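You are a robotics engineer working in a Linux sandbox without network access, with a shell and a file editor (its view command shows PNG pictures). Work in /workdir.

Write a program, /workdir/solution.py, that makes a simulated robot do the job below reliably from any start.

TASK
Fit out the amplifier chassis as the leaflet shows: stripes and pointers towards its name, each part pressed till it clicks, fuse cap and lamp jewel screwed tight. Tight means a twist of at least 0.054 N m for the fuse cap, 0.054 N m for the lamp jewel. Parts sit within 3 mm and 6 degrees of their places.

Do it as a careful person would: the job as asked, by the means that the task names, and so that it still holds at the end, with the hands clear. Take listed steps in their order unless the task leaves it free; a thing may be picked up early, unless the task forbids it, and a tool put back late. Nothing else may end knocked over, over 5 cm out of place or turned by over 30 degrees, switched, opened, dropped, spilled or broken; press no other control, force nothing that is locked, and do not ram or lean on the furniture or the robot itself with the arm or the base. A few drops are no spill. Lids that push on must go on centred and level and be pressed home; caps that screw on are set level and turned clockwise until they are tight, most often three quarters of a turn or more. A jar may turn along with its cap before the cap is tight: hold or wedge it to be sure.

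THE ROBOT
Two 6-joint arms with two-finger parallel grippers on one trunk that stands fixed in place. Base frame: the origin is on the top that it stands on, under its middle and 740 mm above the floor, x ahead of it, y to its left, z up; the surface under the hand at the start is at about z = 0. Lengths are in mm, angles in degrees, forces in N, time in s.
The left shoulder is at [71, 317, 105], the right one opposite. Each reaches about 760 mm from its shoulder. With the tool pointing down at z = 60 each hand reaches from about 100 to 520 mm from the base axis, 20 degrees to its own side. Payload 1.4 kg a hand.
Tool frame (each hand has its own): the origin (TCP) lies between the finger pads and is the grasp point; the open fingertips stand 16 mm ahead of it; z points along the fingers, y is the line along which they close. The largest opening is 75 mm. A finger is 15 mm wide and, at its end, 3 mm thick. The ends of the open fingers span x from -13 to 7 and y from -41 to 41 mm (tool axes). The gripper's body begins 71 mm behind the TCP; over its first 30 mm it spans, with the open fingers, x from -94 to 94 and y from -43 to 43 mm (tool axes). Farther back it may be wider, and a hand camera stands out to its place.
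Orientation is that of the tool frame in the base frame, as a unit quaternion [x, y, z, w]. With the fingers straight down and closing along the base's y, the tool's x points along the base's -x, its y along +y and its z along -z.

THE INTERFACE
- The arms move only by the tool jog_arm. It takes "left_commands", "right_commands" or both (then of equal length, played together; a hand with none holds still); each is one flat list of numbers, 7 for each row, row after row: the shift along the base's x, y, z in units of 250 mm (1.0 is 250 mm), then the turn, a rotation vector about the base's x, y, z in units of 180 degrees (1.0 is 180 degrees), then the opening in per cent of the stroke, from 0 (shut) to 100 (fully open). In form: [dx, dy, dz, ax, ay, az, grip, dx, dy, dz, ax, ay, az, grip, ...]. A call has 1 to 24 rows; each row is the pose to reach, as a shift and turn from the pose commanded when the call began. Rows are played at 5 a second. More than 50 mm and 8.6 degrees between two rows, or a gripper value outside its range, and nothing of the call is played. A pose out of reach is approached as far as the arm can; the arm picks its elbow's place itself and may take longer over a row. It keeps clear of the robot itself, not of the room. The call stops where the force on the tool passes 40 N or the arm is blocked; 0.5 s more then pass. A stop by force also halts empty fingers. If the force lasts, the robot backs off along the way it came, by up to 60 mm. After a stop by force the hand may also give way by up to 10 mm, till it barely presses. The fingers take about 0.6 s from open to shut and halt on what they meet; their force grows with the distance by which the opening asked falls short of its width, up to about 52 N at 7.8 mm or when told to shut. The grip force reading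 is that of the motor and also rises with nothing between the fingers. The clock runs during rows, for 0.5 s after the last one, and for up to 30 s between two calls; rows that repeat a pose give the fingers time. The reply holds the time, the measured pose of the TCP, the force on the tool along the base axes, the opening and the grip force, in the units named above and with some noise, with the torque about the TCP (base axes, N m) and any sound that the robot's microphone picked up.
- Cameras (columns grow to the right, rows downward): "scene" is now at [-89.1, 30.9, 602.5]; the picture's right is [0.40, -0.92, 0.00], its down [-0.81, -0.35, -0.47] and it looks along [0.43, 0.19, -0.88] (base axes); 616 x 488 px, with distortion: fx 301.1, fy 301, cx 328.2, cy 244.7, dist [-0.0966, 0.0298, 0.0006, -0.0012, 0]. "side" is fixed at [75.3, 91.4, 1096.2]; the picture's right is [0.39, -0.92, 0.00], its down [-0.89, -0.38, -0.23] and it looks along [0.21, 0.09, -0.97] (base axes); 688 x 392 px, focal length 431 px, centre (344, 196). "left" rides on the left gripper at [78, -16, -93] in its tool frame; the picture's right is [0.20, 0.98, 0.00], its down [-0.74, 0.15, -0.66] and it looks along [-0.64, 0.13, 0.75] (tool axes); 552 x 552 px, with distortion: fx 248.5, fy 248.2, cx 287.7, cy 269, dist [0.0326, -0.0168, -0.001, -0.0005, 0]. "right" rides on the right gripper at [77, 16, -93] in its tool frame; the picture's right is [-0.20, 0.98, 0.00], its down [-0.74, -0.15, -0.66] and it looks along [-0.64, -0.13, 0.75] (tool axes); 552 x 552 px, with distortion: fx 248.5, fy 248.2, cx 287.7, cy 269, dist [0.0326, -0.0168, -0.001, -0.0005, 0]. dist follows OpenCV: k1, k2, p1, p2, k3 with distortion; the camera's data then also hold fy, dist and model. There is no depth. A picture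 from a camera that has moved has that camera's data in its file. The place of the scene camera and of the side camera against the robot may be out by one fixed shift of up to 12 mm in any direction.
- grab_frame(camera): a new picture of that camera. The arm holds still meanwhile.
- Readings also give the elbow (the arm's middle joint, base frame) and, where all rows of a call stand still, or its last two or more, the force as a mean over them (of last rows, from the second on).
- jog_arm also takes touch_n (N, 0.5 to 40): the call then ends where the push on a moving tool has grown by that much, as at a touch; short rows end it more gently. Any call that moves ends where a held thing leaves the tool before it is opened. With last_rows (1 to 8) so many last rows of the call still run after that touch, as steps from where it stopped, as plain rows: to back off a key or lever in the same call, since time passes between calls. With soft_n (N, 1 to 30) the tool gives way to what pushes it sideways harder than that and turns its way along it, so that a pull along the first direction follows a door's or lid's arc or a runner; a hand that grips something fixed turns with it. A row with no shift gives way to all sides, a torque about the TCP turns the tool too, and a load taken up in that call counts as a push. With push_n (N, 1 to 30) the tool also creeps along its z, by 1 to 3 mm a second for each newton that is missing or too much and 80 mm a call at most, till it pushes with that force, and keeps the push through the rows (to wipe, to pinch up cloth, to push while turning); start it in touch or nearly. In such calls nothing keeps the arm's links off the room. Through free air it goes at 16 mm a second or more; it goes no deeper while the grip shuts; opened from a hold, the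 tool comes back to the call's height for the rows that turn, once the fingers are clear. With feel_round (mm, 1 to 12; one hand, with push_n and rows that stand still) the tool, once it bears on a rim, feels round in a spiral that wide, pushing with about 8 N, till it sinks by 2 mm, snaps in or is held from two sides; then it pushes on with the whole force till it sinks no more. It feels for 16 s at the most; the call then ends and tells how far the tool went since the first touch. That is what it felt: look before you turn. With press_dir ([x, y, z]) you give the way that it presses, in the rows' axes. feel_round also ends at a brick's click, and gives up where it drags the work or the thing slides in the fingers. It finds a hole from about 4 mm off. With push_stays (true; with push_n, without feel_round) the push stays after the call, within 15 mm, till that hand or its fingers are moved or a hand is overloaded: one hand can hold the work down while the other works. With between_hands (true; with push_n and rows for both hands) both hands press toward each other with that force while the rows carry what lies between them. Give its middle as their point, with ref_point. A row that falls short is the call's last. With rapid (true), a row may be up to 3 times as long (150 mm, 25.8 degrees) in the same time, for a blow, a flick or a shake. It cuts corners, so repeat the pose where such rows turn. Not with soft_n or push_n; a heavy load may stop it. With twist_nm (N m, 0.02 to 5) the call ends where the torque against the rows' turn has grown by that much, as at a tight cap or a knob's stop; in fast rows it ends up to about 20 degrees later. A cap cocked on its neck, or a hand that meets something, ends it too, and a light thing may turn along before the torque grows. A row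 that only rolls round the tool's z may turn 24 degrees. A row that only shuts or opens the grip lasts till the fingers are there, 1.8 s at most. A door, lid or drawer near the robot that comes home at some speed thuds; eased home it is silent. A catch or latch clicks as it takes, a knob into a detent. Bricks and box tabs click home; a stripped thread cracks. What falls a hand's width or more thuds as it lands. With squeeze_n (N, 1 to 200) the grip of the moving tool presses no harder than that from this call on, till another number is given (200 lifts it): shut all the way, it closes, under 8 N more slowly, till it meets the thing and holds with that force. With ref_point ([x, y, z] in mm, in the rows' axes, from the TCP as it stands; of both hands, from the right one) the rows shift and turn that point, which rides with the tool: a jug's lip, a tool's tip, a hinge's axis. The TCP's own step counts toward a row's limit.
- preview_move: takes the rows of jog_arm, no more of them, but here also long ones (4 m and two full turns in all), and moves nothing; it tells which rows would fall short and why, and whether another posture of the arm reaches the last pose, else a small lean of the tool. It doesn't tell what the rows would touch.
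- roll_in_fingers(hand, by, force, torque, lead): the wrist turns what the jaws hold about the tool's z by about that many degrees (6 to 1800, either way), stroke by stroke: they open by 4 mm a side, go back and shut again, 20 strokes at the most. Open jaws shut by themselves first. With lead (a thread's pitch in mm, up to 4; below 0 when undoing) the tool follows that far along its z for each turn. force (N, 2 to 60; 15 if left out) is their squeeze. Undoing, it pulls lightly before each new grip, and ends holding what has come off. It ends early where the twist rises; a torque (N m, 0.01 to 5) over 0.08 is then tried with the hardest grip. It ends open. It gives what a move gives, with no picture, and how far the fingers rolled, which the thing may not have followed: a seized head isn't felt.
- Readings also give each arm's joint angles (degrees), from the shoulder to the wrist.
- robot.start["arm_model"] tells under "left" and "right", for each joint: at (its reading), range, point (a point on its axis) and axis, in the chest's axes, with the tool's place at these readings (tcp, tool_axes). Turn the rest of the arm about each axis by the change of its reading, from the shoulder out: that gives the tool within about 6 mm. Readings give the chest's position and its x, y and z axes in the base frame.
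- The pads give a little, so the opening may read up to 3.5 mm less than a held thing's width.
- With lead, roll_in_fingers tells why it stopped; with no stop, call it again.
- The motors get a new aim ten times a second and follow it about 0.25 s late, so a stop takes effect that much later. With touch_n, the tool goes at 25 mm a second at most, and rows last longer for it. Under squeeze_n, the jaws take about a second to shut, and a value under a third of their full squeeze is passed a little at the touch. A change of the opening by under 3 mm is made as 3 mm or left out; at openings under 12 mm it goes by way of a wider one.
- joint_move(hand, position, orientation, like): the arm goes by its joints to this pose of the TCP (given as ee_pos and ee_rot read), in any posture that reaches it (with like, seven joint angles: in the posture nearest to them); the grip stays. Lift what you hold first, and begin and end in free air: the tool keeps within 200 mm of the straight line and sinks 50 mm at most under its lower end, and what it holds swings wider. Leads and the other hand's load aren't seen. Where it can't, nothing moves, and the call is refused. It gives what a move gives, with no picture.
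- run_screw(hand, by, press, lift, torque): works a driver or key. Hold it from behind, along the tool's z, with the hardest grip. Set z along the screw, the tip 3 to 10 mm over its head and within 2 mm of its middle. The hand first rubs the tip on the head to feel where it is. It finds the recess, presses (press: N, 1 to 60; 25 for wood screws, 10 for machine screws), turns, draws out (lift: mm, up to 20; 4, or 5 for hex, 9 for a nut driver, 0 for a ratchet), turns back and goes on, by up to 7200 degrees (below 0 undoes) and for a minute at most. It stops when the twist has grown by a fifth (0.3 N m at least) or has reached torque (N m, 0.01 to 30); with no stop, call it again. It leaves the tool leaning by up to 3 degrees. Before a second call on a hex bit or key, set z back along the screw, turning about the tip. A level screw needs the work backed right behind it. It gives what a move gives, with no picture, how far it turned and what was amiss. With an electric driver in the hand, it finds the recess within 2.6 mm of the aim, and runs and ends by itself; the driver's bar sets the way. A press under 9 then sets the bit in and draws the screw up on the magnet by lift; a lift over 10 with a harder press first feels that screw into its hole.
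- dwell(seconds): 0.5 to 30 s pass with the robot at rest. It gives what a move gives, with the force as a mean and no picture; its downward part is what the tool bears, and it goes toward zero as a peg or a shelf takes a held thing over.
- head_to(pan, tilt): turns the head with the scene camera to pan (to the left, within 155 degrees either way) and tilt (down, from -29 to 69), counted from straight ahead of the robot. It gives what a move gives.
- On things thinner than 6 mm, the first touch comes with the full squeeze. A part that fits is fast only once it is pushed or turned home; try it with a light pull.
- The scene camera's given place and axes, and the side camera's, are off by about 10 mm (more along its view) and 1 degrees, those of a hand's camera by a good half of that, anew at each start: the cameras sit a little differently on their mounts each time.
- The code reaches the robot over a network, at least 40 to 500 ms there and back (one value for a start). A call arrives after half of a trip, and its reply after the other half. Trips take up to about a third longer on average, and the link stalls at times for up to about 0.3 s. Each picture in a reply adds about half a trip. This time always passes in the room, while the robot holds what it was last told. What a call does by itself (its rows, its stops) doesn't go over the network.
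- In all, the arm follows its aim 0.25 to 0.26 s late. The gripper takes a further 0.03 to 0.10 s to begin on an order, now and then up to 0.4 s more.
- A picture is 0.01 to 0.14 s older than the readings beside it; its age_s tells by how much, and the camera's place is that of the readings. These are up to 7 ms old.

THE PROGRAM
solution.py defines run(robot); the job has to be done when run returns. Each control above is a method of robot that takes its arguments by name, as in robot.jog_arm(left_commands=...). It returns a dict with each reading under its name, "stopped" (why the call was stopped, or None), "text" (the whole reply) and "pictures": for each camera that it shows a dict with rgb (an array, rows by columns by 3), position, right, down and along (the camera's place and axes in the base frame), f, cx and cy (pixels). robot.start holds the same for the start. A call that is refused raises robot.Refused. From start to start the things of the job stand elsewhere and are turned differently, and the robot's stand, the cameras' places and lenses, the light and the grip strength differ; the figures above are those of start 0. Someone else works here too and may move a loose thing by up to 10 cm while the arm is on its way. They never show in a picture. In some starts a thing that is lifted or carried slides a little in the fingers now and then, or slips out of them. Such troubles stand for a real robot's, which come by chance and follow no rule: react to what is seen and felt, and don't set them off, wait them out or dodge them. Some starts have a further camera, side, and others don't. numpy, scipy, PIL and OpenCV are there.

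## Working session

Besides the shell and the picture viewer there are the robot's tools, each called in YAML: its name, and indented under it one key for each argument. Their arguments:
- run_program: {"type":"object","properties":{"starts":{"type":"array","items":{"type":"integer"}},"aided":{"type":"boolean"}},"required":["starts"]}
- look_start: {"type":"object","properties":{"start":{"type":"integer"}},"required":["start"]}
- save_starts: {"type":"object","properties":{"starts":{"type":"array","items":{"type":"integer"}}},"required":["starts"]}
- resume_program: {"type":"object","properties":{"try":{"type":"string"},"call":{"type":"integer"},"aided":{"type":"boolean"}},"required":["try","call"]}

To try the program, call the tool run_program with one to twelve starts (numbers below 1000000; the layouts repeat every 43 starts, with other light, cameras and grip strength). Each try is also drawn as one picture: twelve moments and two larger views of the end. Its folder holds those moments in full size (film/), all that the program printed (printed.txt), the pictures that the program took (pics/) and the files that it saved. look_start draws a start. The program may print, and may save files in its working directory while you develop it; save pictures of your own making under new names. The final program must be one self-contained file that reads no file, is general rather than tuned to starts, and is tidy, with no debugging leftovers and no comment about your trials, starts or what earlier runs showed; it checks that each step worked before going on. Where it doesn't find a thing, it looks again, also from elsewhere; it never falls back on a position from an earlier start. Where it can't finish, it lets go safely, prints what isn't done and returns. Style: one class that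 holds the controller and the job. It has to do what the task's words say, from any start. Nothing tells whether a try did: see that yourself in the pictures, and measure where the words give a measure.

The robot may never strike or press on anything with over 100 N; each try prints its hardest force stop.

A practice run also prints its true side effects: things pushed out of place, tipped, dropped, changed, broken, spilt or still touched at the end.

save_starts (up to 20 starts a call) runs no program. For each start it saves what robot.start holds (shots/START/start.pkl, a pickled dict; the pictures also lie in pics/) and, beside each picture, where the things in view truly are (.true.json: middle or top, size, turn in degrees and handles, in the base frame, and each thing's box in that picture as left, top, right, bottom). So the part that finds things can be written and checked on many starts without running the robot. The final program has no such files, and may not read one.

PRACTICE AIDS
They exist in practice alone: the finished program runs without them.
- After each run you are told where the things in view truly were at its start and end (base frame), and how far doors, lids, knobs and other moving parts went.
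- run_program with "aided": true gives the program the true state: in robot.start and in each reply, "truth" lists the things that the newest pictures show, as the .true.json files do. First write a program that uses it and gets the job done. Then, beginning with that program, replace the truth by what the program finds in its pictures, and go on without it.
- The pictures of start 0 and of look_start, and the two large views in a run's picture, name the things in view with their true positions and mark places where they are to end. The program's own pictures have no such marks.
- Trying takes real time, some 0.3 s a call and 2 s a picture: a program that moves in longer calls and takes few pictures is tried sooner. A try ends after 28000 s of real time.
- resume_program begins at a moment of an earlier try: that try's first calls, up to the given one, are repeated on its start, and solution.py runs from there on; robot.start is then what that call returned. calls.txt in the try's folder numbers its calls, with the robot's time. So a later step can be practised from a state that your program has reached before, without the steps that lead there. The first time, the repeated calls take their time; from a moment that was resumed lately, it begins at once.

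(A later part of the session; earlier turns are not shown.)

```bash
cd /workdir && cat src/g_find.py src/h_move.py
```

```text
    # ------------------------------------------------------------ measuring a part

    def hidden(self, view, points, part):
        """Which of these points lie outside a view, or behind the hand, the chassis or another part."""
        eye = view.pose[:3, 3]
        pixels = project(view, points)
        hidden = ((pixels < 3) | (pixels > np.array(view.grey.shape[::-1]) - 4)).any(1)
        hidden |= self.behind_chassis(view, points)
        distances = np.linalg.norm(points - eye, axis=1, keepdims=True)
        steps = np.arange(70, 165, 2.5)
        rays = eye + ((points - eye) / distances)[:, None] * steps[:, None]
        hidden |= (inside_gripper(view.opening, carry(inverse(view.tool), rays)) & (steps < distances - 3)).any(1)
        rays = np.linspace(points, eye, 50)[1:]
        for other in self.parts:
            if other is not part and other.pose is not None:
                local = carry(inverse(other.pose), rays)
                if np.hypot(local[::2, ::8, 0], local[::2, ::8, 1]).min(initial=99) < 35:
                    hidden |= inside_body(other.kind.profile, local, 1.0).any(0)
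        return hidden

    def part_outline(self, view, part, pose, shape, striped=False):
        """Points and tangents of the edges that a part at this pose shows in a view, in the part's frame."""
        eye = carry(inverse(pose), view.pose[None, :3, 3])[0]
        points, tangents = body_outline(shape, eye)
        if striped:
            points, tangents = (np.vstack(pair) for pair in zip((points, tangents), stripe_outline(part.kind)))
        shown = ~behind_body(shape, points, eye) & ~self.hidden(view, carry(pose, points), part)
        if shape is part.kind:
            shown &= points[:, 2] >= part.sunk - 1
        return points[shown], tangents[shown]

    def shape_of(self, part):
        """The shape that a part shows where it stands: with the holder or socket, if it sticks in one."""
        if part.spot and part.kind.holder:
            fixture = part.spot.fixture
            return with_fixture(part.kind, fixture, self.fixture_pose(part.spot)[2, 3] + fixture.kind.height - part.foot)
        return part.kind

    def fit_part(self, part, pose, views, spread, frame=None, shape=None, striped=False, reaches=(10, 4, 2)):
        """Lays a part's outline on the edges of the views, moving it within a spread about a frame.

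        Returns its pose and the share of its outline that lies on an edge."""
        frame = pose if frame is None else frame
        within = inverse(frame) @ pose

        def outlines(step):
            moved = frame @ to_pose(step)
            for view in views:
                points, tangents = self.part_outline(view, part, moved @ within, shape or part.kind, striped)
                yield view, moved, carry(within, points), tangents @ within[:3, :3].T, np.zeros(len(points))

        step, _, support = fit_outline(outlines, np.array(spread, float), reaches)
        return frame @ to_pose(step) @ within, support

    # ------------------------------------------------------------ finding a part

    def ground(self, points):
        """Height of the table, of a tray's floor or of the chassis' top under these points."""
        heights = np.zeros(points.shape[:-1])
        for name, half, top in (("left", TRAY_HALF, TRAY_FLOOR), ("right", TRAY_HALF, TRAY_FLOOR),
                                ("chassis", FURNITURE[0][1:4:2], CHASSIS_TOP)):
            heights[(np.abs(carry(inverse(self.place(name)), points)[..., :2]) < half).all(-1)] = top
        return heights

    def prepare(self, views, part):
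        """Prepares views for a part: their tints, and the pixels that nothing else accounts for."""
        shapes = [carry(other.pose, other.kind.hull) for other in self.parts if other is not part and other.pose is not None]
        shapes += [carry(self.chassis, box_points(*box, 0, top, 30)) for *box, top in FURNITURE[1:3]]
        shapes += [turned_points([(62, 0), (62, 150)], 30) + [*base[:2], 0] for base in self.base.values()]
        box, lid = (carry(self.chassis, box_points(*FURNITURE[0][:4], low, 0, 30)) for low in (-CHASSIS_TOP, 0))
        for view in views:
            if not hasattr(view, "tints"):
                view.tints = tints(view.rgb / view.grey_level)
            view.open = np.ones_like(view.free)
            for shape, value in ((box, 0), (lid, 1), *((shape, 0) for shape in shapes)):
                ahead = shape[(shape - view.pose[:3, 3]) @ view.pose[:3, 2] > 10]
                if len(ahead):
                    cv2.fillConvexPoly(view.open, cv2.convexHull(np.round(project(view, ahead)).astype(np.int32)), value)
            view.open *= view.free

    def paint_scores(self, kind, poses, views):
        """How well the views show a kind's colours on it, and not beside it, at each of these poses (up to 1)."""
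        feet, axes = poses[:, None, :3, 3].astype(np.float32), poses[:, None, :3, 2].astype(np.float32)
        front, aside, height, tint, share = kind.dabs.T
        total, seen = 0.0, 0.0
        for view in views:
            across = unit(np.cross(axes, view.pose[:3, 3].astype(np.float32) - feet))
            points = feet + front[:, None] * np.cross(across, axes) + aside[:, None] * across + height[:, None] * axes
            column, row = np.moveaxis(np.rint(project(view, points)).astype(np.int32), -1, 0)
            row, column = row.clip(0, len(view.open) - 1), column.clip(0, view.open.shape[1] - 1)
            total += view.tints[tint.astype(int), row, column] * view.open[row, column]
            seen += view.open[row, column]
        return (total + 0.12) / (seen + 0.3) @ share

    def candidates(self, part, views, centre, reach):
        """The few poses round a place, upright or lying, at which the views show a part's colours best."""
        kind = part.kind
        spots = level_grid([*centre[:2], 0], reach, reach, 4).reshape(-1, 3)
        poses = [shift(*spots[:, :2].T, self.ground(spots))]
        spots = level_grid([*centre[:2], 0], reach, reach, 4 + kind.radius / 3).reshape(-1, 3)
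        lying = turn("z", np.arange(0, 360, 15)) @ turn("y", 90) @ shift(0, 0, -kind.height / 2)
        poses.append((shift(*spots[:, :2].T, self.ground(spots) + kind.radius)[:, None] @ lying).reshape(-1, 4, 4))
        for group, spread in zip(poses, ((4, 4, 1, 1, 1, 0), (5, 5, 5, 10, 10, 0))):
            scores = np.concatenate([self.paint_scores(kind, chunk, views) for chunk in np.array_split(group, 8)])
            middles = carry(group, [(0, 0, kind.height / 2)])[:, 0]
            for _ in range(3):
                best = scores.argmax()
                if scores[best] < 0.25:
                    break
                middle, down = group[best] @ shift(0, 0, kind.height / 2), shift(0, 0, -kind.height / 2)
                step = search(lambda steps: self.paint_scores(kind, middle @ to_pose(steps) @ down, views)
                              - 0.004 * ((steps / np.add(spread, 1e-9)) ** 2).sum(1), np.array(spread), 4, 600)
                yield middle @ to_pose(step) @ down
                alike = group[:, :3, 2] @ group[best, :3, 2] > 0
                scores[alike & (np.linalg.norm(middles - middles[best], axis=1) < kind.height / 2 + 5)] = -1

    def judge(self, part, pose, views):
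        """A part's pose fitted to the views, how well they show its colours there, and how much of its outline."""
        middle = pose @ shift(0, 0, part.kind.height / 2)
        spread = (2.5, 2.5, 0.2, 0.1, 0.1, 0) if is_upright(pose) else (3, 3, 3, 4, 4, 0)
        pose, _ = self.fit_part(part, pose, views, spread, middle, self.shape_of(part))
        counts = [len(self.part_outline(view, part, pose, part.kind)[0]) for view in views]
        supports = [self.fit_part(part, pose, [view], (1, 1, 1, 0.3, 0.3, 0), middle, reaches=(4, 2))[1] for view in views]
        support = np.dot(counts, supports) / (sum(counts) + 10)
        return pose, self.paint_scores(part.kind, pose[None], views)[0], support

    def stripe_scores(self, part, view, yaws):
        """For each turn of a part: how well a view shows its stripe there, and how much of it the view could show."""
        kind = part.kind
        line = spread_along([(-radius, 0, height) for radius, height in kind.stripe], 2.5)[1:-1]
        lines = carry(turn("z", yaws), np.vstack([line + [0, k * (kind.stripe_width / 2 + 2), 0] for k in (0, -1, 1)]))
        middles = lines[:, :len(line)].reshape(-1, 3)
        eye = carry(inverse(part.pose), view.pose[None, :3, 3])[0]
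        facing = ((unit(middles * [1, 1, 0]) * unit(eye - middles)).sum(1) > 0.1) | (middles[:, 2] > kind.height)
        shown = (facing & ~self.hidden(view, carry(part.pose, middles), part)).reshape(len(yaws), -1)
        values = sample(view.tints[TINTS.index(kind.stripe_tint)], project(view, carry(part.pose, lines)))
        on, left, right = np.split(values, 3, 1)
        return ((on - np.maximum(left, right)).clip(0) * shown).mean(1), shown.mean(1)

    def find_stripe(self, part, views):
        """Turns a part's pose to where the views show its stripe, or else to where they could not have shown it.

        The turn counts as known once a view has faced the stripe from near by."""
        kind, yaws = part.kind, np.arange(-180, 180, 3)
        totals, shown = np.swapaxes([self.stripe_scores(part, view, yaws) for view in views], 0, 1)
        scores = np.convolve(np.tile(totals.sum(0) / (shown.sum(0) + 0.2), 3), [0.25, 0.5, 0.25], "same")[len(yaws):-len(yaws)]
        best = scores.argmax()
        if scores[best] < 0.22:
            part.turn_known &= shown[:, yaws == 0].max() < 0.7 or not self.faces(part, part.pose, views)
            if not part.turn_known:
                part.pose = part.pose @ turn("z", 180 + heading(shown.sum(0) @ turn("z", yaws)[:, :2, 0]))
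            return
        pose = part.pose @ turn("z", yaws[best])
        facing = self.faces(part, pose, [view for view, total in zip(views, totals) if total[best] > 0.15])
        if facing:
            fits = [self.fit_part(part, pose, [view], (0.3, 0.3, 0, 0, 0, 4), None, self.shape_of(part), True, (3, 2))[0] for view in facing]
            yaw = np.median([heading((inverse(pose) @ fit)[:3, 0]) for fit in fits]) + yaws[best]
            part.pose = part.pose @ turn("z", yaw / 3 if part.turn_known and abs(yaw) < 4 else yaw)
            part.turn_known = True
        elif not part.turn_known or abs(yaws[best]) > 30:
            part.pose, part.turn_known = pose, False

    def faces(self, part, pose, views):
        """Those of the views that would look from near by at the stripe of a part with this pose."""
        eyes = [carry(inverse(pose), view.pose[None, :3, 3])[0] for view in views]
        on_top = part.kind.stripe[-1][0] == 0
        return [view for view, eye in zip(views, eyes) if np.linalg.norm(eye) < 280 and (on_top or abs(heading(-eye)) < 45)]

    def inspect(self, part):
        """Looks at a standing part from the side where its stripe is thought to be, till its turn is known."""
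        views = []
        while len(views) < 3 and not part.turn_known:
            middle = carry(part.pose, [(0, 0, part.kind.stripe[0][1] + 10)])[0]
            views.append(self.look(middle, 165, views, [part], unit(-part.pose[:3, 0] + [0, 0, 1.2])))
            if not self.measure(part, views):
                self.lose(part)
                raise Setback(f"a {part.kind.name} is not where it was")

    def measure(self, part, views):
        """Measures a resting part anew. False if the views don't show it where it was."""
        self.prepare(views, part)
        start = part.pose
        if is_upright(start):
            start = shift(*(self.where(part.spot) if part.spot else start)[:2, 3], part.foot) @ turn("z", heading(start[:3, 0]))
        pose, paint, support = self.judge(part, start, views)
        if support + 0.3 * np.clip(paint, 0, 0.5) < 0.3:
            return False
        part.pose = start @ to_pose(to_step(inverse(start) @ pose) * (0.5 if part.spot else 1))
        if part.kind.stripe and is_upright(pose):
            self.find_stripe(part, views)
        return True

    def best_match(self, part, views, centre, reach, rejected=()):
        """The pose round a place at which the views show a part best, or None."""
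        self.prepare(views, part)
        part.sunk, part.spot, best = 0, None, (0.85, None)
        for pose in self.candidates(part, views, centre, reach):
            if all(np.linalg.norm(pose[:3, 3] - other[:3, 3]) > 15 for other in rejected):
                pose, paint, support = self.judge(part, pose, views)
                sureness = min(paint + 1.6 * support, 5 * paint, 4.5 * support)
                best = max(best, (sureness, pose), key=lambda match: match[0])
        return best[1]

    def look(self, point, distance, earlier=(), without=(), side=None):
        """A view of a point, by the nearer hand if it can."""
        nearer = min(HANDS, key=lambda hand: np.linalg.norm(self.base[hand] - point))
        for hand in (nearer, self.other(nearer)):
            try:
                self.set_opening(hand, OPEN)
                return self.look_at(hand, point, distance, earlier, without, side)
            except Setback as setback:
                last = setback
        raise last

    def lose(self, part):
        part.last, part.pose, part.turn_known = part.pose[:3, 3], None, False

    def locate(self, part, views=()):
        """Looks for a missing part, first round the place where it was last, then further and further away."""
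        views, rejected = list(views), []
        rounds = [(0, 0)] * 2 + [radius * turn("z", angle)[:2, 0] for radius in (110, 220) for angle in range(90, 450, 60)]
        for offset in rounds:
            spot = part.last + [*offset, 0]
            spot[2] = self.ground(spot[None])[0] + 20
            self.unseen = [turned_points([(200, part.kind.height + 15), (0, part.kind.height + 15)], 1.3) + part.last * [1, 1, 0]]
            try:
                if views or np.any(offset):
                    match = self.best_match(part, views[-5:], part.last, 280, rejected)
                    if match is not None and self.confirm(part, match):
                        return
                    rejected += [] if match is None else [match]
                for _ in range(1 if views else 2):
                    views.append(self.look(spot, 210, views[-2:]))
            except Setback:
                continue
            finally:
                self.unseen = []
        raise Setback(f"a {part.kind.name} is not to be found")

    def confirm(self, part, pose):
        """Takes two close views of where a part seems to be, and measures it if it is there."""
        middle = carry(pose, [(0, 0, part.kind.height / 2)])[0]
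        part.pose, views = pose, []
        try:
            for _ in range(2):
                views.append(self.look(middle, 165, views, [part]))
        finally:
            part.pose = None
        part.pose = self.best_match(part, views, middle, 30)
        if part.pose is not None:
            self.note_support(part)
            if not self.measure(part, views):
                part.pose = None
        return part.pose is not None

    def note_support(self, part):
        """Notes from a part's pose whether it stands in a holder or a socket, and how high."""
        part.sunk, part.foot, part.spot, part.inspected = 0, self.ground(part.pose[None, :3, 3])[0], None, False
        for spot in self.seats + self.holders:
            gap = self.where(spot)[:3, 3] - part.pose[:3, 3]
            if suits(spot, part) and is_upright(part.pose) and np.linalg.norm(gap[:2]) < 5:
                rest = part.kind.rest if spot.final else 0
                part.sunk, part.foot, part.spot = spot.sunk - rest, self.where(spot)[2, 3] + rest, spot

    # ------------------------------------------------------------ choosing a move

    def where(self, spot):
        """Pose of a part that is at home in a spot."""
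        return self.place(spot.landmark) @ spot.local

    def fixture_pose(self, spot):
        return self.place(spot.landmark) @ spot.fixture.local

    def grasp_costs(self, hand, kind, grasps, pose, layers, rise, push=0.0):
        """What each grasp of a part at this pose costs; infinite if it can't be made.

        The hand comes and goes along its fingers, the part goes straight up or down by the rise."""
        tools = pose @ grasps.tool
        stations = np.stack([*(tools @ shift(0, 0, -share * grasps.retreat)[:, None] for share in (0, 0.5, 1)),
                             shift(0, 0, rise / 2) @ tools, shift(0, 0, rise) @ tools], -3)
        joints = self.joints_for(hand, stations)
        room = self.joint_room(hand, joints).min(-1)
        if push:
            pushing = joints[..., 0, :] + push * GIVE * self.levers(hand, joints[..., 0, :], inverse(grasps.tool)[..., :3, 3])
            camera = carry(self.links(hand, pushing)[-1], box_points(*HAND_BOXES[2], 35)) - self.base[hand]
            room = np.minimum(room, self.joint_room(hand, pushing))
            room[np.linalg.norm(camera[..., :2], axis=-1).min(-1) < 62] = -1
        usable = room > 1.5
        margin = np.full(room.shape, -99.0)
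        margin[usable] = clearance(layers, stations[usable], gripper_points(kind.opening)).min(-1)
        cost = 10 / (1 + margin.clip(0) / 1.5) + 4 / (1 + room.clip(0) / 4) + (grasps.tilt[:, None] / 45) ** 2
        return np.where(margin >= 0, cost, np.inf)

    def has_room(self, kind, spot, layers):
        """Whether a part fits into a spot and can be lowered into it."""
        pose = self.where(spot)
        body = carry(pose, kind.hull)
        body = body[(kind.hull[:, 2] > spot.sunk + 4) & (body[:, 2] > self.ground(pose[None, :3, 3])[0] + 6)]
        return not len(body) or clearance(layers, np.eye(4), body) >= 2

    def free_spots(self, part, layers, lying):
        """Some bare places, well apart, where a part could be stood or laid."""
        kind, spots = part.kind, []
        grid = carry(self.chassis, level_grid((-30, 30, 0), 160, 480, 10).reshape(-1, 3))
        grid[:, 2] = self.ground(grid)
        bare = layers[-1][map_cells(grid)] < grid[:, 2] + MARGINS[-1] + 1
        for step in MARGINS[-1] * turn("z", np.arange(0, 360, 45))[:, :3, 0]:
            bare &= self.ground(grid + step) == grid[:, 2]
        grid = grid[bare]
        near = part.pose[:3, 3] if lying else (part.pose[:3, 3] + self.chassis[:3, 3]) / 2
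        for _ in range(7 if lying else 14):
            if not len(grid):
                break
            point = grid[np.linalg.norm(grid - near, axis=1).argmin()]
            grid = grid[np.linalg.norm(grid - point, axis=1) > 65]
            poses = [np.eye(4)]
            if lying:
                poses = turn("z", np.arange(0, 360, 30)) @ shift(0, 0, kind.radius) @ turn("y", 90) @ shift(0, 0, -kind.height / 2)
            spots += [make_spot("chassis", inverse(self.chassis) @ shift(*point) @ pose) for pose in poses]
        return spots

    def stands(self, part, seat, layers):
        """The spots in which a part can stand for a while."""
        kind = part.kind
        if kind.holder is None:
            spots = self.free_spots(part, layers, False)
        else:
            spots = [holder for holder in self.holders if suits(holder, part)]
            if seat and kind.socket == "octal":
                spots.append(make_spot("chassis", seat.local @ shift(0, 0, kind.rest), kind.stem - kind.rest, seat.fixture))
        return [spot for spot in spots if self.has_room(kind, spot, layers)]

    def plan_move(self, part, seat):
        """The first of the moves that take a part to a seat best, directly or by way of other spots, or None."""
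        kind, count = part.kind, len(AZIMUTHS)
        layers = {hand: self.obstacles(hand, [part]) for hand in HANDS}

        def costs(pose, sunk, push=0.0):
            return np.array([self.grasp_costs(hand, kind, kind.grasps, pose, layers[hand], sunk + RISE, push) for hand in HANDS])

        def stop(spot, grasps, onward):
            return SimpleNamespace(spot=spot, grasps=grasps, onward=onward)

        here = costs(part.pose, part.sunk)
        onward = np.where((AZIMUTHS == 0) | (kind.stripe is None), 0.0, np.inf)
        stops = [stop(seat, costs(self.where(seat), seat.sunk, PUSHES[-1] * (kind.fastening == "press")), onward)]
        if kind.socket and not self.has_room(kind, seat, layers["left"]) or not np.isfinite(here).any():
            return None
        best = None
        for detours in range(4):
            if detours:
                spots = self.stands(part, seat, layers["left"])
                if detours > 1 and not is_upright(part.pose):
                    spots = [spot for spot in self.free_spots(part, layers["left"], True) if self.has_room(kind, spot, layers["left"])]
                for spot, later in product(spots, [list(stops)]):
                    grasps, onward = costs(self.where(spot), spot.sunk), np.full(count, np.inf)
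                    for after in later if np.isfinite(grasps).any() else ():
                        moves = turn_costs(grasps, after.grasps).min((0, 1, 2))
                        onward = np.minimum(onward, turn_costs(moves, after.onward).min(0) + DETOUR)
                    stops.append(stop(spot, grasps, onward))
            for option in stops:
                if option.spot.final and kind.stripe and not part.turn_known:
                    continue
                onward = option.onward
                if kind.stripe and not part.turn_known:
                    onward = onward.min() + is_upright(part.pose) * 10 * (1 - np.cos(np.radians(AZIMUTHS)))
                totals = turn_costs(here, option.grasps) + onward + 1e-3 * np.abs(wrapped(AZIMUTHS))
                if totals.min() < (best.cost if best else np.inf):
                    hand, style, azimuth, swing = np.unravel_index(totals.argmin(), totals.shape)
                    best = SimpleNamespace(
                        cost=totals.min(), part=part, hand=list(HANDS)[hand], grasp=kind.grasps.tool[style, azimuth],
                        retreat=kind.grasps.retreat[style], spot=option.spot, yaw=AZIMUTHS[swing])
            if best and best.cost < 14 + 30 * detours:
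                break
        return best
```

```bash
cd /workdir && cat src/i_hand.py src/j_job.py && cat devjob.py full.sh res.sh lg.sh ed.py rv.py build.py
```

```text
    # ------------------------------------------------------------ handling a part

    def holds(self, hand):
        return self.reply[hand + "_opening"] > max(self.held[hand].kind.width - 7, 2.5)

    def pick(self, move):
        """Takes a part and lifts it clear of its holder."""
        hand, part, kind = move.hand, move.part, move.part.kind
        tool, planned = part.pose @ move.grasp, part.pose
        self.set_opening(hand, kind.opening)
        self.travel(hand, self.joints_for(hand, tool @ shift(0, 0, -move.retreat)))
        for attempt in range(5):
            self.settle(hand)
            view = self.steady_view(hand)
            if not self.measure(part, [view]):
                self.lose(part)
                self.glide(hand, tool @ shift(0, 0, -move.retreat))
                raise Setback(f"a {kind.name} is not where it was")
            turned = heading((inverse(planned) @ part.pose)[:3, 0])
            if attempt == 0 and (abs(turned) > 20 or np.linalg.norm((part.pose - planned)[:3, 3]) > 6):
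                raise Setback(f"a {kind.name} stands otherwise than it seemed")
            tool = part.pose @ turn("z", -turned) @ move.grasp
            if attempt and (np.abs((inverse(view.tool) @ tool)[:3, 3]) < np.multiply((1.2, 1.5, 1.2), attempt)).all():
                break
            self.glide(hand, tool @ inverse(view.wobble))
        self.set_opening(hand, 0, squeeze_n=kind.squeeze)
        self.held[hand] = part
        if not self.holds(hand) or self.reply[hand + "_opening"] > 2 * kind.radius + 2:
            self.let_go(hand, move.retreat)
            raise Setback(f"the {hand} hand did not get hold of a {kind.name}")
        part.in_hand = inverse(view.tool) @ part.pose
        part.in_hand = shift(0, -part.in_hand[1, 3], 0) @ part.in_hand
        if not move.spot.final or kind.stripe is None:
            move.yaw += turned
        rise, part.sunk, part.spot = part.sunk + RISE, 0, None
        self.glide(hand, shift(0, 0, rise) @ tool @ inverse(view.wobble), 6)

    def let_go(self, hand, retreat):
        """Opens the fingers and draws them back."""
        part, self.held[hand] = self.held[hand], None
        self.set_opening(hand, part.kind.opening)
        self.glide(hand, self.true_tool(hand, self.aimed_joints(hand)) @ shift(0, 0, -retreat))

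    def measure_held(self, hand, view, striped):
        """Measures how a part sits in the fingers: as it was gripped, unless it has clearly slid or tipped."""
        part = self.held[hand]
        gripped = view.tool @ part.in_hand
        local = inverse(part.in_hand)
        frame = gripped @ shift(0, 0, local[2, 3]) @ turn("z", heading(local[:3, 1]) - 90)
        within = inverse(frame) @ gripped
        self.prepare([view], part)
        spread = np.array((3, 1e-3, 4, 1e-3, 10, 1e-3))
        moved = frame @ to_pose(search(lambda steps: self.paint_scores(part.kind, frame @ to_pose(steps) @ within, [view])
                                       - 0.01 * ((steps / spread) ** 2).sum(1), spread, 4, 600))
        firm = self.fit_part(part, gripped, [view], (0.3, 0.3, 0.3, 0.2, 0.3, 0), frame, reaches=(3, 2))[1]
        slid, support = max((self.fit_part(part, start @ within, [view], (3, 0, 4, 0, 6, 0), start, reaches=(12, 5, 2))
                             for start in (frame, moved)), key=lambda fit: fit[1])
        ends = [(0, 0, part.kind.stem * bool(part.kind.holder)), (0, 0, part.kind.height)]
        apart = np.linalg.norm(project(view, carry(slid, ends)) - project(view, carry(gripped, ends)), axis=1).max()
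        part.pose = slid if support > firm + 0.1 and apart > 5 else gripped
        self.dbg = firm, support, apart, gripped, slid
        if striped:
            self.find_stripe(part, [view])
        part.in_hand = inverse(view.tool) @ part.pose
        if striped and not part.turn_known:
            raise Setback(f"the stripe of a {part.kind.name} does not show")

    def sight_goal(self, hand, spot, yaw):
        """Looks at the held part and its spot; returns the tool's pose at which it is at home there."""
        part = self.held[hand]
        self.settle(hand)
        view = self.steady_view(hand)
        self.measure_held(hand, view, spot.final and part.kind.stripe is not None)
        goal = self.where(spot) @ turn("z", yaw)
        if spot.fixture and (spot.landmark != "chassis" or view.marks < 4):
            expected = self.fixture_pose(spot)
            seen, support = self.fit_part(spot.fixture, expected, [view], (1.5, 1.5, 0.3, 0, 0, 0), reaches=(6, 2.5))
            if support > 0.45:
                goal = seen @ inverse(expected) @ goal
        return goal @ inverse(part.in_hand) @ inverse(view.wobble)

    def lower(self, hand, tool, top, bottom):
        """Lowers the held part with a slight wobble; returns how far above its goal it stays."""
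        count = 4 * int(min(top - bottom, 40) / 4)
        heights = [*np.linspace(top, bottom, count + 2), bottom, bottom]
        wobble = np.outer([1, 1, -1, -1] * (count // 4) + [0.5, -0.5, 0, 0], DITHER)
        self.play(hand, self.joints_for(hand, shift(0, 0, heights) @ tool) + wobble)
        return self.foot_gap(hand, tool)[2]

    def foot_gap(self, hand, tool):
        """How far the held part's foot is from where it would be with the tool at a pose."""
        return ((self.tool(hand) - tool) @ self.held[hand].in_hand)[:3, 3]

    def press(self, hand, tool):
        """Presses the held part straight down, harder and harder, till it clicks."""
        joints = self.joints_for(hand, tool)
        lead = GIVE * self.levers(hand, joints, self.held[hand].in_hand[:3, 3])
        try:
            for before, force in zip((0, *PUSHES), PUSHES):
                if self.clicks or np.linalg.norm(self.foot_gap(hand, tool)[:2]) > 3 + before / 8:
                    break
                self.play(hand, joints + np.outer([*np.linspace(before, force, 7)[1:], force], lead))
        finally:
            self.follow(hand, [joints], 8)
        return self.clicks > 0

    def put(self, hand, spot, yaw, retreat):
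        """Puts the held part into a spot, presses it home if that is its seat, and lets go."""
        part = self.held[hand]
        kind, rest = part.kind, part.kind.rest if spot.final else 0
        above = lambda height: shift(0, 0, spot.sunk + height) @ tool
        tool = self.where(spot) @ turn("z", yaw) @ inverse(part.in_hand)
        self.travel(hand, self.joints_for(hand, above(RISE)))
        tool = self.sight_goal(hand, spot, yaw)
        for offset in PECKS:
            if clearance(self.obstacles(hand), tool, gripper_points(2 * kind.radius)) < -1.5:
                raise Setback(f"a {kind.name} sits too badly in the fingers")
            self.glide(hand, above(4), 6)
            tool = shift(*turn("z", heading(tool[:3, 1]) - 90)[:3, :2] @ offset) @ self.sight_goal(hand, spot, yaw)
            self.glide(hand, above(3), 6)
            self.clicks = 0
            height = self.lower(hand, tool, spot.sunk + 3, rest - (5 if spot.sunk else 2))
            if not spot.sunk or height < rest + min(4, (spot.sunk - rest) / 2):
                if not spot.final or kind.fastening != "press" or self.press(hand, tool):
                    break
            self.glide(hand, above(6), 6)
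        else:
            raise Setback(f"a {kind.name} does not go into its place")
        part.pose = self.where(spot) @ turn("z", yaw)
        if spot.final and kind.fastening != "screw":
            spot.done = True
        else:
            self.glide(hand, shift(0, 0, height - 1) @ tool)
        self.note_support(part)
        self.let_go(hand, retreat)

    def set_aside(self, hand):
        """Stands or lays the held part wherever the hand can put it down as it holds it."""
        part, layers = self.held[hand], self.obstacles(hand)
        part.pose = self.tool(hand) @ part.in_hand
        grasps = SimpleNamespace(tool=turn("z", AZIMUTHS)[None] @ inverse(part.in_hand), tilt=np.zeros(1), retreat=np.full(1, 35))
        for spots in (self.stands(part, None, layers), self.free_spots(part, layers, True)):
            costs = np.array([self.grasp_costs(hand, part.kind, grasps, self.where(spot), layers, spot.sunk + RISE)[0] for spot in spots])
            if np.isfinite(costs).any():
                best, azimuth = np.unravel_index((costs + self.rng.uniform(0, 3, costs.shape)).argmin(), costs.shape)
                self.put(hand, spots[best], AZIMUTHS[azimuth], grasps.retreat[0])
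                return self.check(part, hand)
        raise Setback(f"there is no place to put a {part.kind.name} down")

    def screw(self, part):
        """Turns a cap that rests on its thread clockwise, stroke by stroke, till two strokes meet a clear twist."""
        kind, seat = part.kind, part.spot
        style = np.flatnonzero(kind.grasps.tilt == 0)[0]
        options = []
        for hand in HANDS:
            costs = self.grasp_costs(hand, kind, kind.grasps, self.where(seat), self.obstacles(hand, [part]), RISE)[style]
            for steps, first in product(range(4, 13), range(len(costs))):
                options.append((np.roll(costs, -first)[:steps + 1].max() - 0.6 * steps, hand, AZIMUTHS[first], 10 * steps))
        cost, hand, end, stroke = min(options)
        if not np.isfinite(cost):
            raise Setback(f"no hand has room to turn the {kind.name}")
        retreat = kind.grasps.retreat[style]

        def tool(angle, height):
            return shift(0, 0, height) @ self.where(seat) @ turn("z", end + angle) @ kind.grasps.tool[style, 0]

        self.set_opening(hand, kind.opening)
        self.travel(hand, self.joints_for(hand, tool(stroke, kind.rest + retreat)))
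        self.settle(hand)
        view = self.steady_view(hand)
        if not self.measure(part, [view]):
            self.lose(part)
            raise Setback(f"the {kind.name} is not on its thread")
        joints = lambda angles, height: self.joints_for(hand, tool(angles, height) @ inverse(view.wobble))
        self.glide(hand, tool(stroke, kind.rest) @ inverse(view.wobble))
        twists, marks = [], np.linspace(stroke, 0, int(stroke / 25) + 2)
        while not seat.done and len(twists) * stroke < MOST_TURNS * 360:
            height = kind.rest * max(1 - len(twists) * stroke / 720, 0) + 1
            self.follow(hand, joints(marks[::-1] if twists else marks[:1], height))
            self.settle(hand, 1.2)
            self.set_opening(hand, 0, squeeze_n=kind.squeeze)
            moments = []
            for start, stop in zip(marks, marks[1:]):
                self.follow(hand, joints(np.linspace(start, stop, 3)[1:], height - 7))
                moments.append(self.reply[hand + "_moment"][2])
            self.follow(hand, joints(marks[-1:], height))
            self.set_opening(hand, kind.opening)
            twists.append(np.array(moments))
            seat.done = len(twists) > 2 and min(twists[-1].max(), twists[-2].max()) > np.median(twists[0]) + TIGHT
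        self.glide(hand, tool(0, retreat))
        if not seat.done:
            raise Setback(f"the {kind.name} does not come tight")

    # ------------------------------------------------------------ the job

    def lay_out(self):
        """Lists the parts, their holders and their seats, the seats in the leaflet's order."""
        shapes = {name: make_shape(((0, 0), (radius, 0), (radius, height), (0, height)), (height,))
                  for name, (radius, height) in FIXTURES.items()}

        def fixture(name, x, y, z):
            return name and SimpleNamespace(name=name, kind=shapes[name], local=shift(x, y, z), sunk=0)

        for kind in self.kinds.values():
            for x, y, z in kind.seats:
                self.seats.append(make_spot("chassis", shift(x, y, z), kind.stem, fixture(kind.socket, x, y, 0), kind))
            for tray, x, y, z in kind.slots:
                holder = fixture(kind.holder, x, y, TRAY_FLOOR)
                slot = make_spot(tray, shift(x, y, z), TRAY_FLOOR + holder.kind.height + 1 - z if holder else 0, holder)
                self.holders += [slot] if holder else []
                self.parts.append(SimpleNamespace(kind=kind, slot=slot, pose=None, turn_known=False, inspected=False))

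    def survey(self):
        """Finds the chassis, calibrates both arms on it and finds the parts."""
        score, chassis = self.find_chassis(self.make_view(self.robot.start["pictures"]["scene"]))
        self.set_landmark("chassis", chassis)
        for hand, side in HANDS.items():
            self.set_landmark(hand, chassis @ shift(0, -side * TRAY_OFFSET, -CHASSIS_TOP))
        self.lay_out()
        self.unseen = [carry(chassis, box_points(*box, top, top, 1.3)) for *box, top in UNSEEN]
        for hand in HANDS:
            self.hand_view(hand)
            self.rise(hand, 45)
        views = []
        for hand, point, distance in SURVEY:
            for _ in range(3):
                try:
                    views.append(self.look_at(hand, carry(self.chassis, [point])[0], distance, views[-3:]))
                    break
                except Setback as setback:
                    print(setback)
        self.anchor_again(views)
        self.unseen = []
        near = lambda part: [view for view in views if view.hand == part.slot.landmark][-5:]
        for part in self.parts:
            part.pose = self.where(part.slot)
            self.note_support(part)
        for part in self.parts:
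            if not self.measure(part, near(part)):
                self.lose(part)
        for part in self.parts:
            if part.pose is None:
                self.locate(part, near(part))

    def loose_parts(self):
        return [part for part in self.parts if not (part.pose is not None and part.spot and part.spot.done)]

    def advance(self, seat):
        """Makes one move towards filling a seat."""
        for part in self.loose_parts():
            if part.pose is None:
                self.locate(part)
        parts = [part for part in self.loose_parts() if part.kind is seat.kind]
        for part in parts:
            if part.spot is seat and seat.kind.fastening == "screw":
                return self.screw(part)
            if part.kind.stripe and is_upright(part.pose) and not part.inspected:
                part.inspected = True
                self.inspect(part)
        moves = []
        for part in sorted(parts, key=lambda part: not is_upright(part.pose)):
            if is_upright(part.pose) or not moves:
                moves += filter(None, [self.plan_move(part, seat)])
        for part in self.loose_parts():
            if not moves and not is_upright(part.pose):
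                moves += filter(None, [self.plan_move(part, next(s for s in self.seats if s.kind is part.kind and not s.done))])
        if not moves:
            raise Setback(f"no hand can bring a {seat.kind.name} to its place")
        move = min(moves, key=lambda move: move.cost)
        self.pick(move)
        self.put(move.hand, move.spot, move.yaw, move.retreat)
        self.check(move.part, move.hand)

    def check(self, part, hand):
        """Looks whether a part that was just let go has stayed."""
        if part.spot and part.spot.done:
            part.foot, part.sunk = self.where(part.spot)[2, 3], part.spot.sunk * bool(part.spot.fixture)
        self.take_reply(self.robot.dwell(seconds=0.5))
        self.measure(part, [self.steady_view(hand)])

    def recover(self):
        """After a setback: draws the hands clear, and puts down what they still hold."""
        for hand in HANDS:
            part = self.held[hand]
            if part is not None and not self.holds(hand):
                self.held[hand], part.pose = None, self.tool(hand) @ part.in_hand
                self.lose(part)
            self.back_out(hand)
            if self.held[hand] is not None:
                self.set_aside(hand)

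    def work(self):
        self.survey()
        self.fit_out()

    def fit_out(self):
        for seat in self.seats:
            for _ in range(MOST_MOVES):
                if seat.done:
                    break
                try:
                    self.recover()
                    self.advance(seat)
                except Setback as setback:
                    print(setback)
            if not seat.done:
                return
"""development subclass: logs, compares with the truth, writes checkpoints"""
import sys; sys.path.insert(0,'/workdir')
from core import *
import core,pickle,time,traceback,os,glob
np.set_printoptions(precision=1,suppress=True,linewidth=200)
HT=dict(zip(KINDS,(74,88,98,58,64,32,20,25,20)))
class Proxy:
    def __init__(s,robot,n=0): s.r=robot;s.n=n;s.start=robot.start;s.Refused=robot.Refused
    def __getattr__(s,k):
        f=getattr(s.r,k)
        def call(**a):
            s.n+=1
            return f(**a)
        return call
def f1(a): return '['+' '.join(f'{x:.1f}' for x in np.ravel(a))+']'
class Dev(AmplifierFitter):
    SKIP=('robot','reply','log','file','t0','truth','stop_after')
    def __init__(s,robot,n=0):
        s.setup();super().__init__(Proxy(robot,n))
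    def setup(s):
        s.log=[];s.t0=time.process_time();s.truth=None;s.file=open('log.txt','w',buffering=1);s.stop_after=None
    def say(s,*a): print(f'{s.robot.n:4d} {s.reply["time_s"]:5.0f}s',*a,file=s.file)
    def grab(s,camera):
        r=s.robot.grab_frame(camera=camera);v=s.make_view(r['pictures'][camera]);v.truth=s.truth=r.get('truth');v.camera=camera;v.call=s.robot.n
        return v
    def steady_view(s,h):
        v=super().steady_view(h);s.keep(v);return v
    def keep(s,v):
        w={k:x for k,x in vars(v).items() if k not in('gradients','grey','rgb','free','tints','open')}
        w['places']=list(s.places);w['parts']=[(p.kind.name,p.pose,getattr(p,'sunk',0)) for p in s.parts];s.log.append(w)
    def W(s):
        c=s.chassis[:3,3];return s.chassis@shift(-(290 if c[0]<315 else 340),-round(c[1]/50)*50,-50)
    def true_of(s,part,pose=None):
        pose=part.pose if pose is None else pose
        ts=[t for t in s.truth or () if t['name']==part.kind.name]
        if not ts or pose is None: return None
        c=carry(pose,[(0,0,HT[part.kind.name]/2)])[0]
        t=min(ts,key=lambda t:np.linalg.norm(carry(s.W(),[t['centre']])[0]-c))
        return t,c-carry(s.W(),[t['centre']])[0]
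    def describe(s,part,pose=None):
        pose=part.pose if pose is None else pose
        if pose is None: return 'nowhere'
        L=inverse(s.chassis)@pose;tilt=np.degrees(np.arccos(min(1,L[2,2])))
        out=f'{part.kind.name} at {f1(L[:3,3])} yaw {heading(L[:3,0]):.1f} tilt {tilt:.1f}'
        t=s.true_of(part,pose)
        if t: out+=f' | err {f1(t[1])} true yaw {wrapped(t[0]["yaw"]+90):.0f} tilt {t[0]["tilt"]} foot {t[0]["foot_top_z"][0]-50:.0f}'
        return out
    def play(s,h,joints,**o):
        try: super().play(h,joints,**o)
        finally:
            if getattr(s,'gaps',None) is not None: s.gaps.append((s.read[h]-s.aim[h])[:3,3])
            for l in s.reply['text'].split('\n'):
                if 'heard' in l or 'slid' in l or 'left the' in l: s.say('   !',l[:150])
    def settle(s,hand,*a):
        s.gaps=[]
        try: super().settle(hand,*a)
        finally:
            if len(s.gaps)>2: s.say('  settle',*map(f1,s.gaps),'q',f1(s.joints(hand)))
            s.gaps=None
    def judge(s,part,pose,views):
        r=super().judge(part,pose,views);s.last_sure='%.2f %.2f'%r[1:];return r
    def measure(s,part,views):
        ok=super().measure(part,views);s.say('  measure',ok,s.last_sure,s.describe(part),'known' if part.turn_known else '','marks',views[-1].marks,'wob',f1(to_step(views[-1].wobble)));return ok
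    def measure_held(s,hand,view,striped):
        p=s.held[hand];g=p.in_hand
        try: super().measure_held(hand,view,striped)
        finally: s.say('  held',s.describe(p),'sup %.2f %.2f apart %.1f'%s.dbg[:3],'SLID '+f1(to_step(inverse(g)@p.in_hand)) if np.abs((g-p.in_hand)[:3,3]).max()>0.1 else '','marks',view.marks,'wob',f1(to_step(view.wobble)))
    def plan_move(s,part,seat):
        t=time.process_time();m=super().plan_move(part,seat)
        if m:
            g=m.grasp;s.say(' plan',part.kind.name,f1((inverse(s.chassis)@part.pose)[:3,3]),f'{m.hand} cost {m.cost:.1f} tilt {np.degrees(np.arccos(-g[2,2])):.0f} az {heading(g[:3,1])-90:.0f} h {g[2,3]:.0f} yaw {m.yaw}','final' if m.spot.final else 'via '+f1((inverse(s.chassis)@s.where(m.spot))[:3,3]),f'{time.process_time()-t:.1f}s')
        else: s.say(' plan',part.kind.name,'NONE',f'{time.process_time()-t:.1f}s')
        return m
    def pick(s,m):
        s.say('PICK',m.hand,s.describe(m.part));super().pick(m);s.say('  opening',s.reply[m.hand+'_opening'])
    def put(s,hand,spot,yaw,retreat):
        s.say('PUT',f1((inverse(s.chassis)@s.where(spot))[:3,3]),f'yaw {yaw:.0f}');super().put(hand,spot,yaw,retreat)
    def lower(s,hand,tool,top,bottom):
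        r=super().lower(hand,tool,top,bottom);s.say('  lower',f1(s.foot_gap(hand,tool)),'F',f1(s.reply[hand+'_contact_force']));return r
    def foot_gap(s,hand,tool):
        r=super().foot_gap(hand,tool)
        if sys._getframe(1).f_code.co_name=='press': s.say('    gap',f1(r),'F',f1(s.reply[hand+'_contact_force']))
        return r
    def press(s,hand,tool):
        r=super().press(hand,tool);s.say('  press',r,f1(s.foot_gap(hand,tool)));return r
    def set_opening(s,h,o,**k):
        if o>0 and sys._getframe(1).f_code.co_name=='screw': s.say('   stroke',f1(np.array(sys._getframe(1).f_locals.get('moments',[]))*100),'z',f1((inverse(s.chassis)@s.tool(h))[:3,3]),'open',s.reply[h+'_opening'])
        return super().set_opening(h,o,**k)
    def advance(s,seat):
        pickle.dump({k:x for k,x in vars(s).items() if k not in s.SKIP},open(f'ck{s.robot.n}.pkl','wb'))
        s.say('=== seat',next(k for k,x in enumerate(s.seats) if x is seat),seat.kind.name,f'cpu {time.process_time()-s.t0:.0f}')
        if s.stop_after is not None and s.seats[s.stop_after].done: raise SystemExit
        try: super().advance(seat)
        except Setback as e:
            s.say('SETBACK',e);s.count=getattr(s,'count',0)+1
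            if s.count>getattr(s,'most',8): raise SystemExit
            raise
    def go(s,what):
        try: what()
        except SystemExit: s.say('exit')
        except Exception: s.say(traceback.format_exc());print(traceback.format_exc()[-600:])
        finally:
            s.say('done',sum(x.done for x in s.seats),f'cpu {time.process_time()-s.t0:.0f}');print('done',sum(x.done for x in s.seats))
            pickle.dump(s.log,open('views.pkl','wb'))
def rundir(run,start=None): return sorted(glob.glob(f'/workdir/runs/{run:03d}_start{"*" if start is None else start}'))[0]
def restored(run,call,robot=None,start=None):
    A=Dev.__new__(Dev);A.setup();vars(A).update(pickle.load(open(f'{rundir(run,start)}/ck{call}.pkl','rb')))
    for n,k in A.kinds.items(): vars(k).update(vars(make_kind(n,KINDS[n])))
    for p in A.parts: p.inspected=getattr(p,'inspected',False)
    for h in A.holders+A.seats:
        if h.fixture: h.fixture.sunk=0
    if robot: A.robot=Proxy(robot,call);A.reply=robot.start
    else: A.robot=SimpleNamespace(n=call);A.reply={'time_s':0};A.file=sys.stdout
    return A
#!/bin/bash
cat > /workdir/solution.py <<F
import sys; sys.path.insert(0,'/workdir')
from devjob import *
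def run(robot):
    A=Dev(robot)
    ${1:-pass}
    A.go(A.work)
F
#!/bin/bash
# res.sh run call [start] [python statements]
cat > /workdir/solution.py <<F
import sys; sys.path.insert(0,'/workdir')
from devjob import *
def run(robot):
    A=restored($((10#$1)),$2,robot,${3:-None});A.count=0
    ${4:-pass}
    A.go(A.fit_out)
F
#!/bin/bash
d=$(ls -d /workdir/runs/${1:-}* | tail -1); sed 's/ wob .*//; s/preamp valve/pre/; s/valve shield/shield/; s/control knob/knob/; s/filter capacitor/cap/; s/rectifier valve/rect/; s/power valve/power/; s/glass fuse/fuse/; s/lamp jewel/jewel/; s/measure/m/; s/  */ /g; s/ tilt 0.[01] / /;s/true yaw/T/; s/-0\.0/0/g; s/\.0\b//g' $d/log.txt | cut -c1-${W:-200}
def sub(p,a,b,n=1):
    p='/workdir/'+p;s=open(p).read();assert a in s,(p,a);open(p,'w').write(s.replace(a,b) if n==0 else s.replace(a,b,n))
def between(p,a,b,new):
    p='/workdir/'+p;s=open(p).read();i=s.index(a);j=s.index(b,i) if b else len(s);open(p,'w').write(s[:i]+new+s[j:])
"""offline access to the views of a job run"""
from vis import *
import devjob,glob
from devjob import rundir,restored,f1
def views(run,start=None,calls=None):
    d=rundir(run,start);out=[]
    grabs=[int(l.split()[0]) for l in open(d+'/calls.txt') if 'grab_frame' in l]
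    pics=sorted((f for f in glob.glob(d+'/pics/*.png') if int(f.split('/')[-1].split('_')[0])),key=lambda f:int(f.split('/')[-1].split('_')[0]))
    name=dict(zip(grabs[::-1],pics[::-1]))
    for w in pickle.load(open(d+'/views.pkl','rb')):
        if calls is not None and w['call'] not in calls: continue
        v=SimpleNamespace(**w);v.rgb=np.ascontiguousarray(cv2.imread(name[v.call])[...,::-1]).astype(np.float32)
        v.grey=v.rgb.mean(2);v.free=np.ones(v.grey.shape,np.float32);v.gradients=gradients(v.rgb)
        c=v.places[0][:3,3];v.W=v.places[0]@shift(-(290 if c[0]<315 else 340),-round(c[1]/50)*50,-50)
        AmplifierFitter.mask_gripper(SimpleNamespace(finger_lines=lambda h,o:AmplifierFitter.finger_lines(None,h,o)),v)
        out.append(v)
    return out
def state(run,v,start=None):
    cks=sorted(int(f.split('ck')[-1][:-4]) for f in glob.glob(rundir(run,start)+'/ck*.pkl'))
    A=restored(run,max([c for c in cks if c<=v.call] or cks[:1]),None,start);A.places=list(v.places);A.truth=v.truth
    for p,(n,pose,sunk) in zip(A.parts,v.parts): p.pose=pose;p.sunk=sunk
    return A
def nearest(v,name):
    ts=[t for t in v.truth if t['name']==name]
    return min(ts,key=lambda t:np.linalg.norm(carry(v.W,[t['centre']])[0]-v.tool[:3,3]))
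import glob,sys
src=''.join(open(f).read() for f in sorted(glob.glob('/workdir/src/[a-y]_*.py')))
open('/workdir/core.py','w').write(src)
if len(sys.argv)>1 and sys.argv[1]=='final': open('/workdir/solution.py','w').write(src+open('/workdir/src/z_run.py').read())
```

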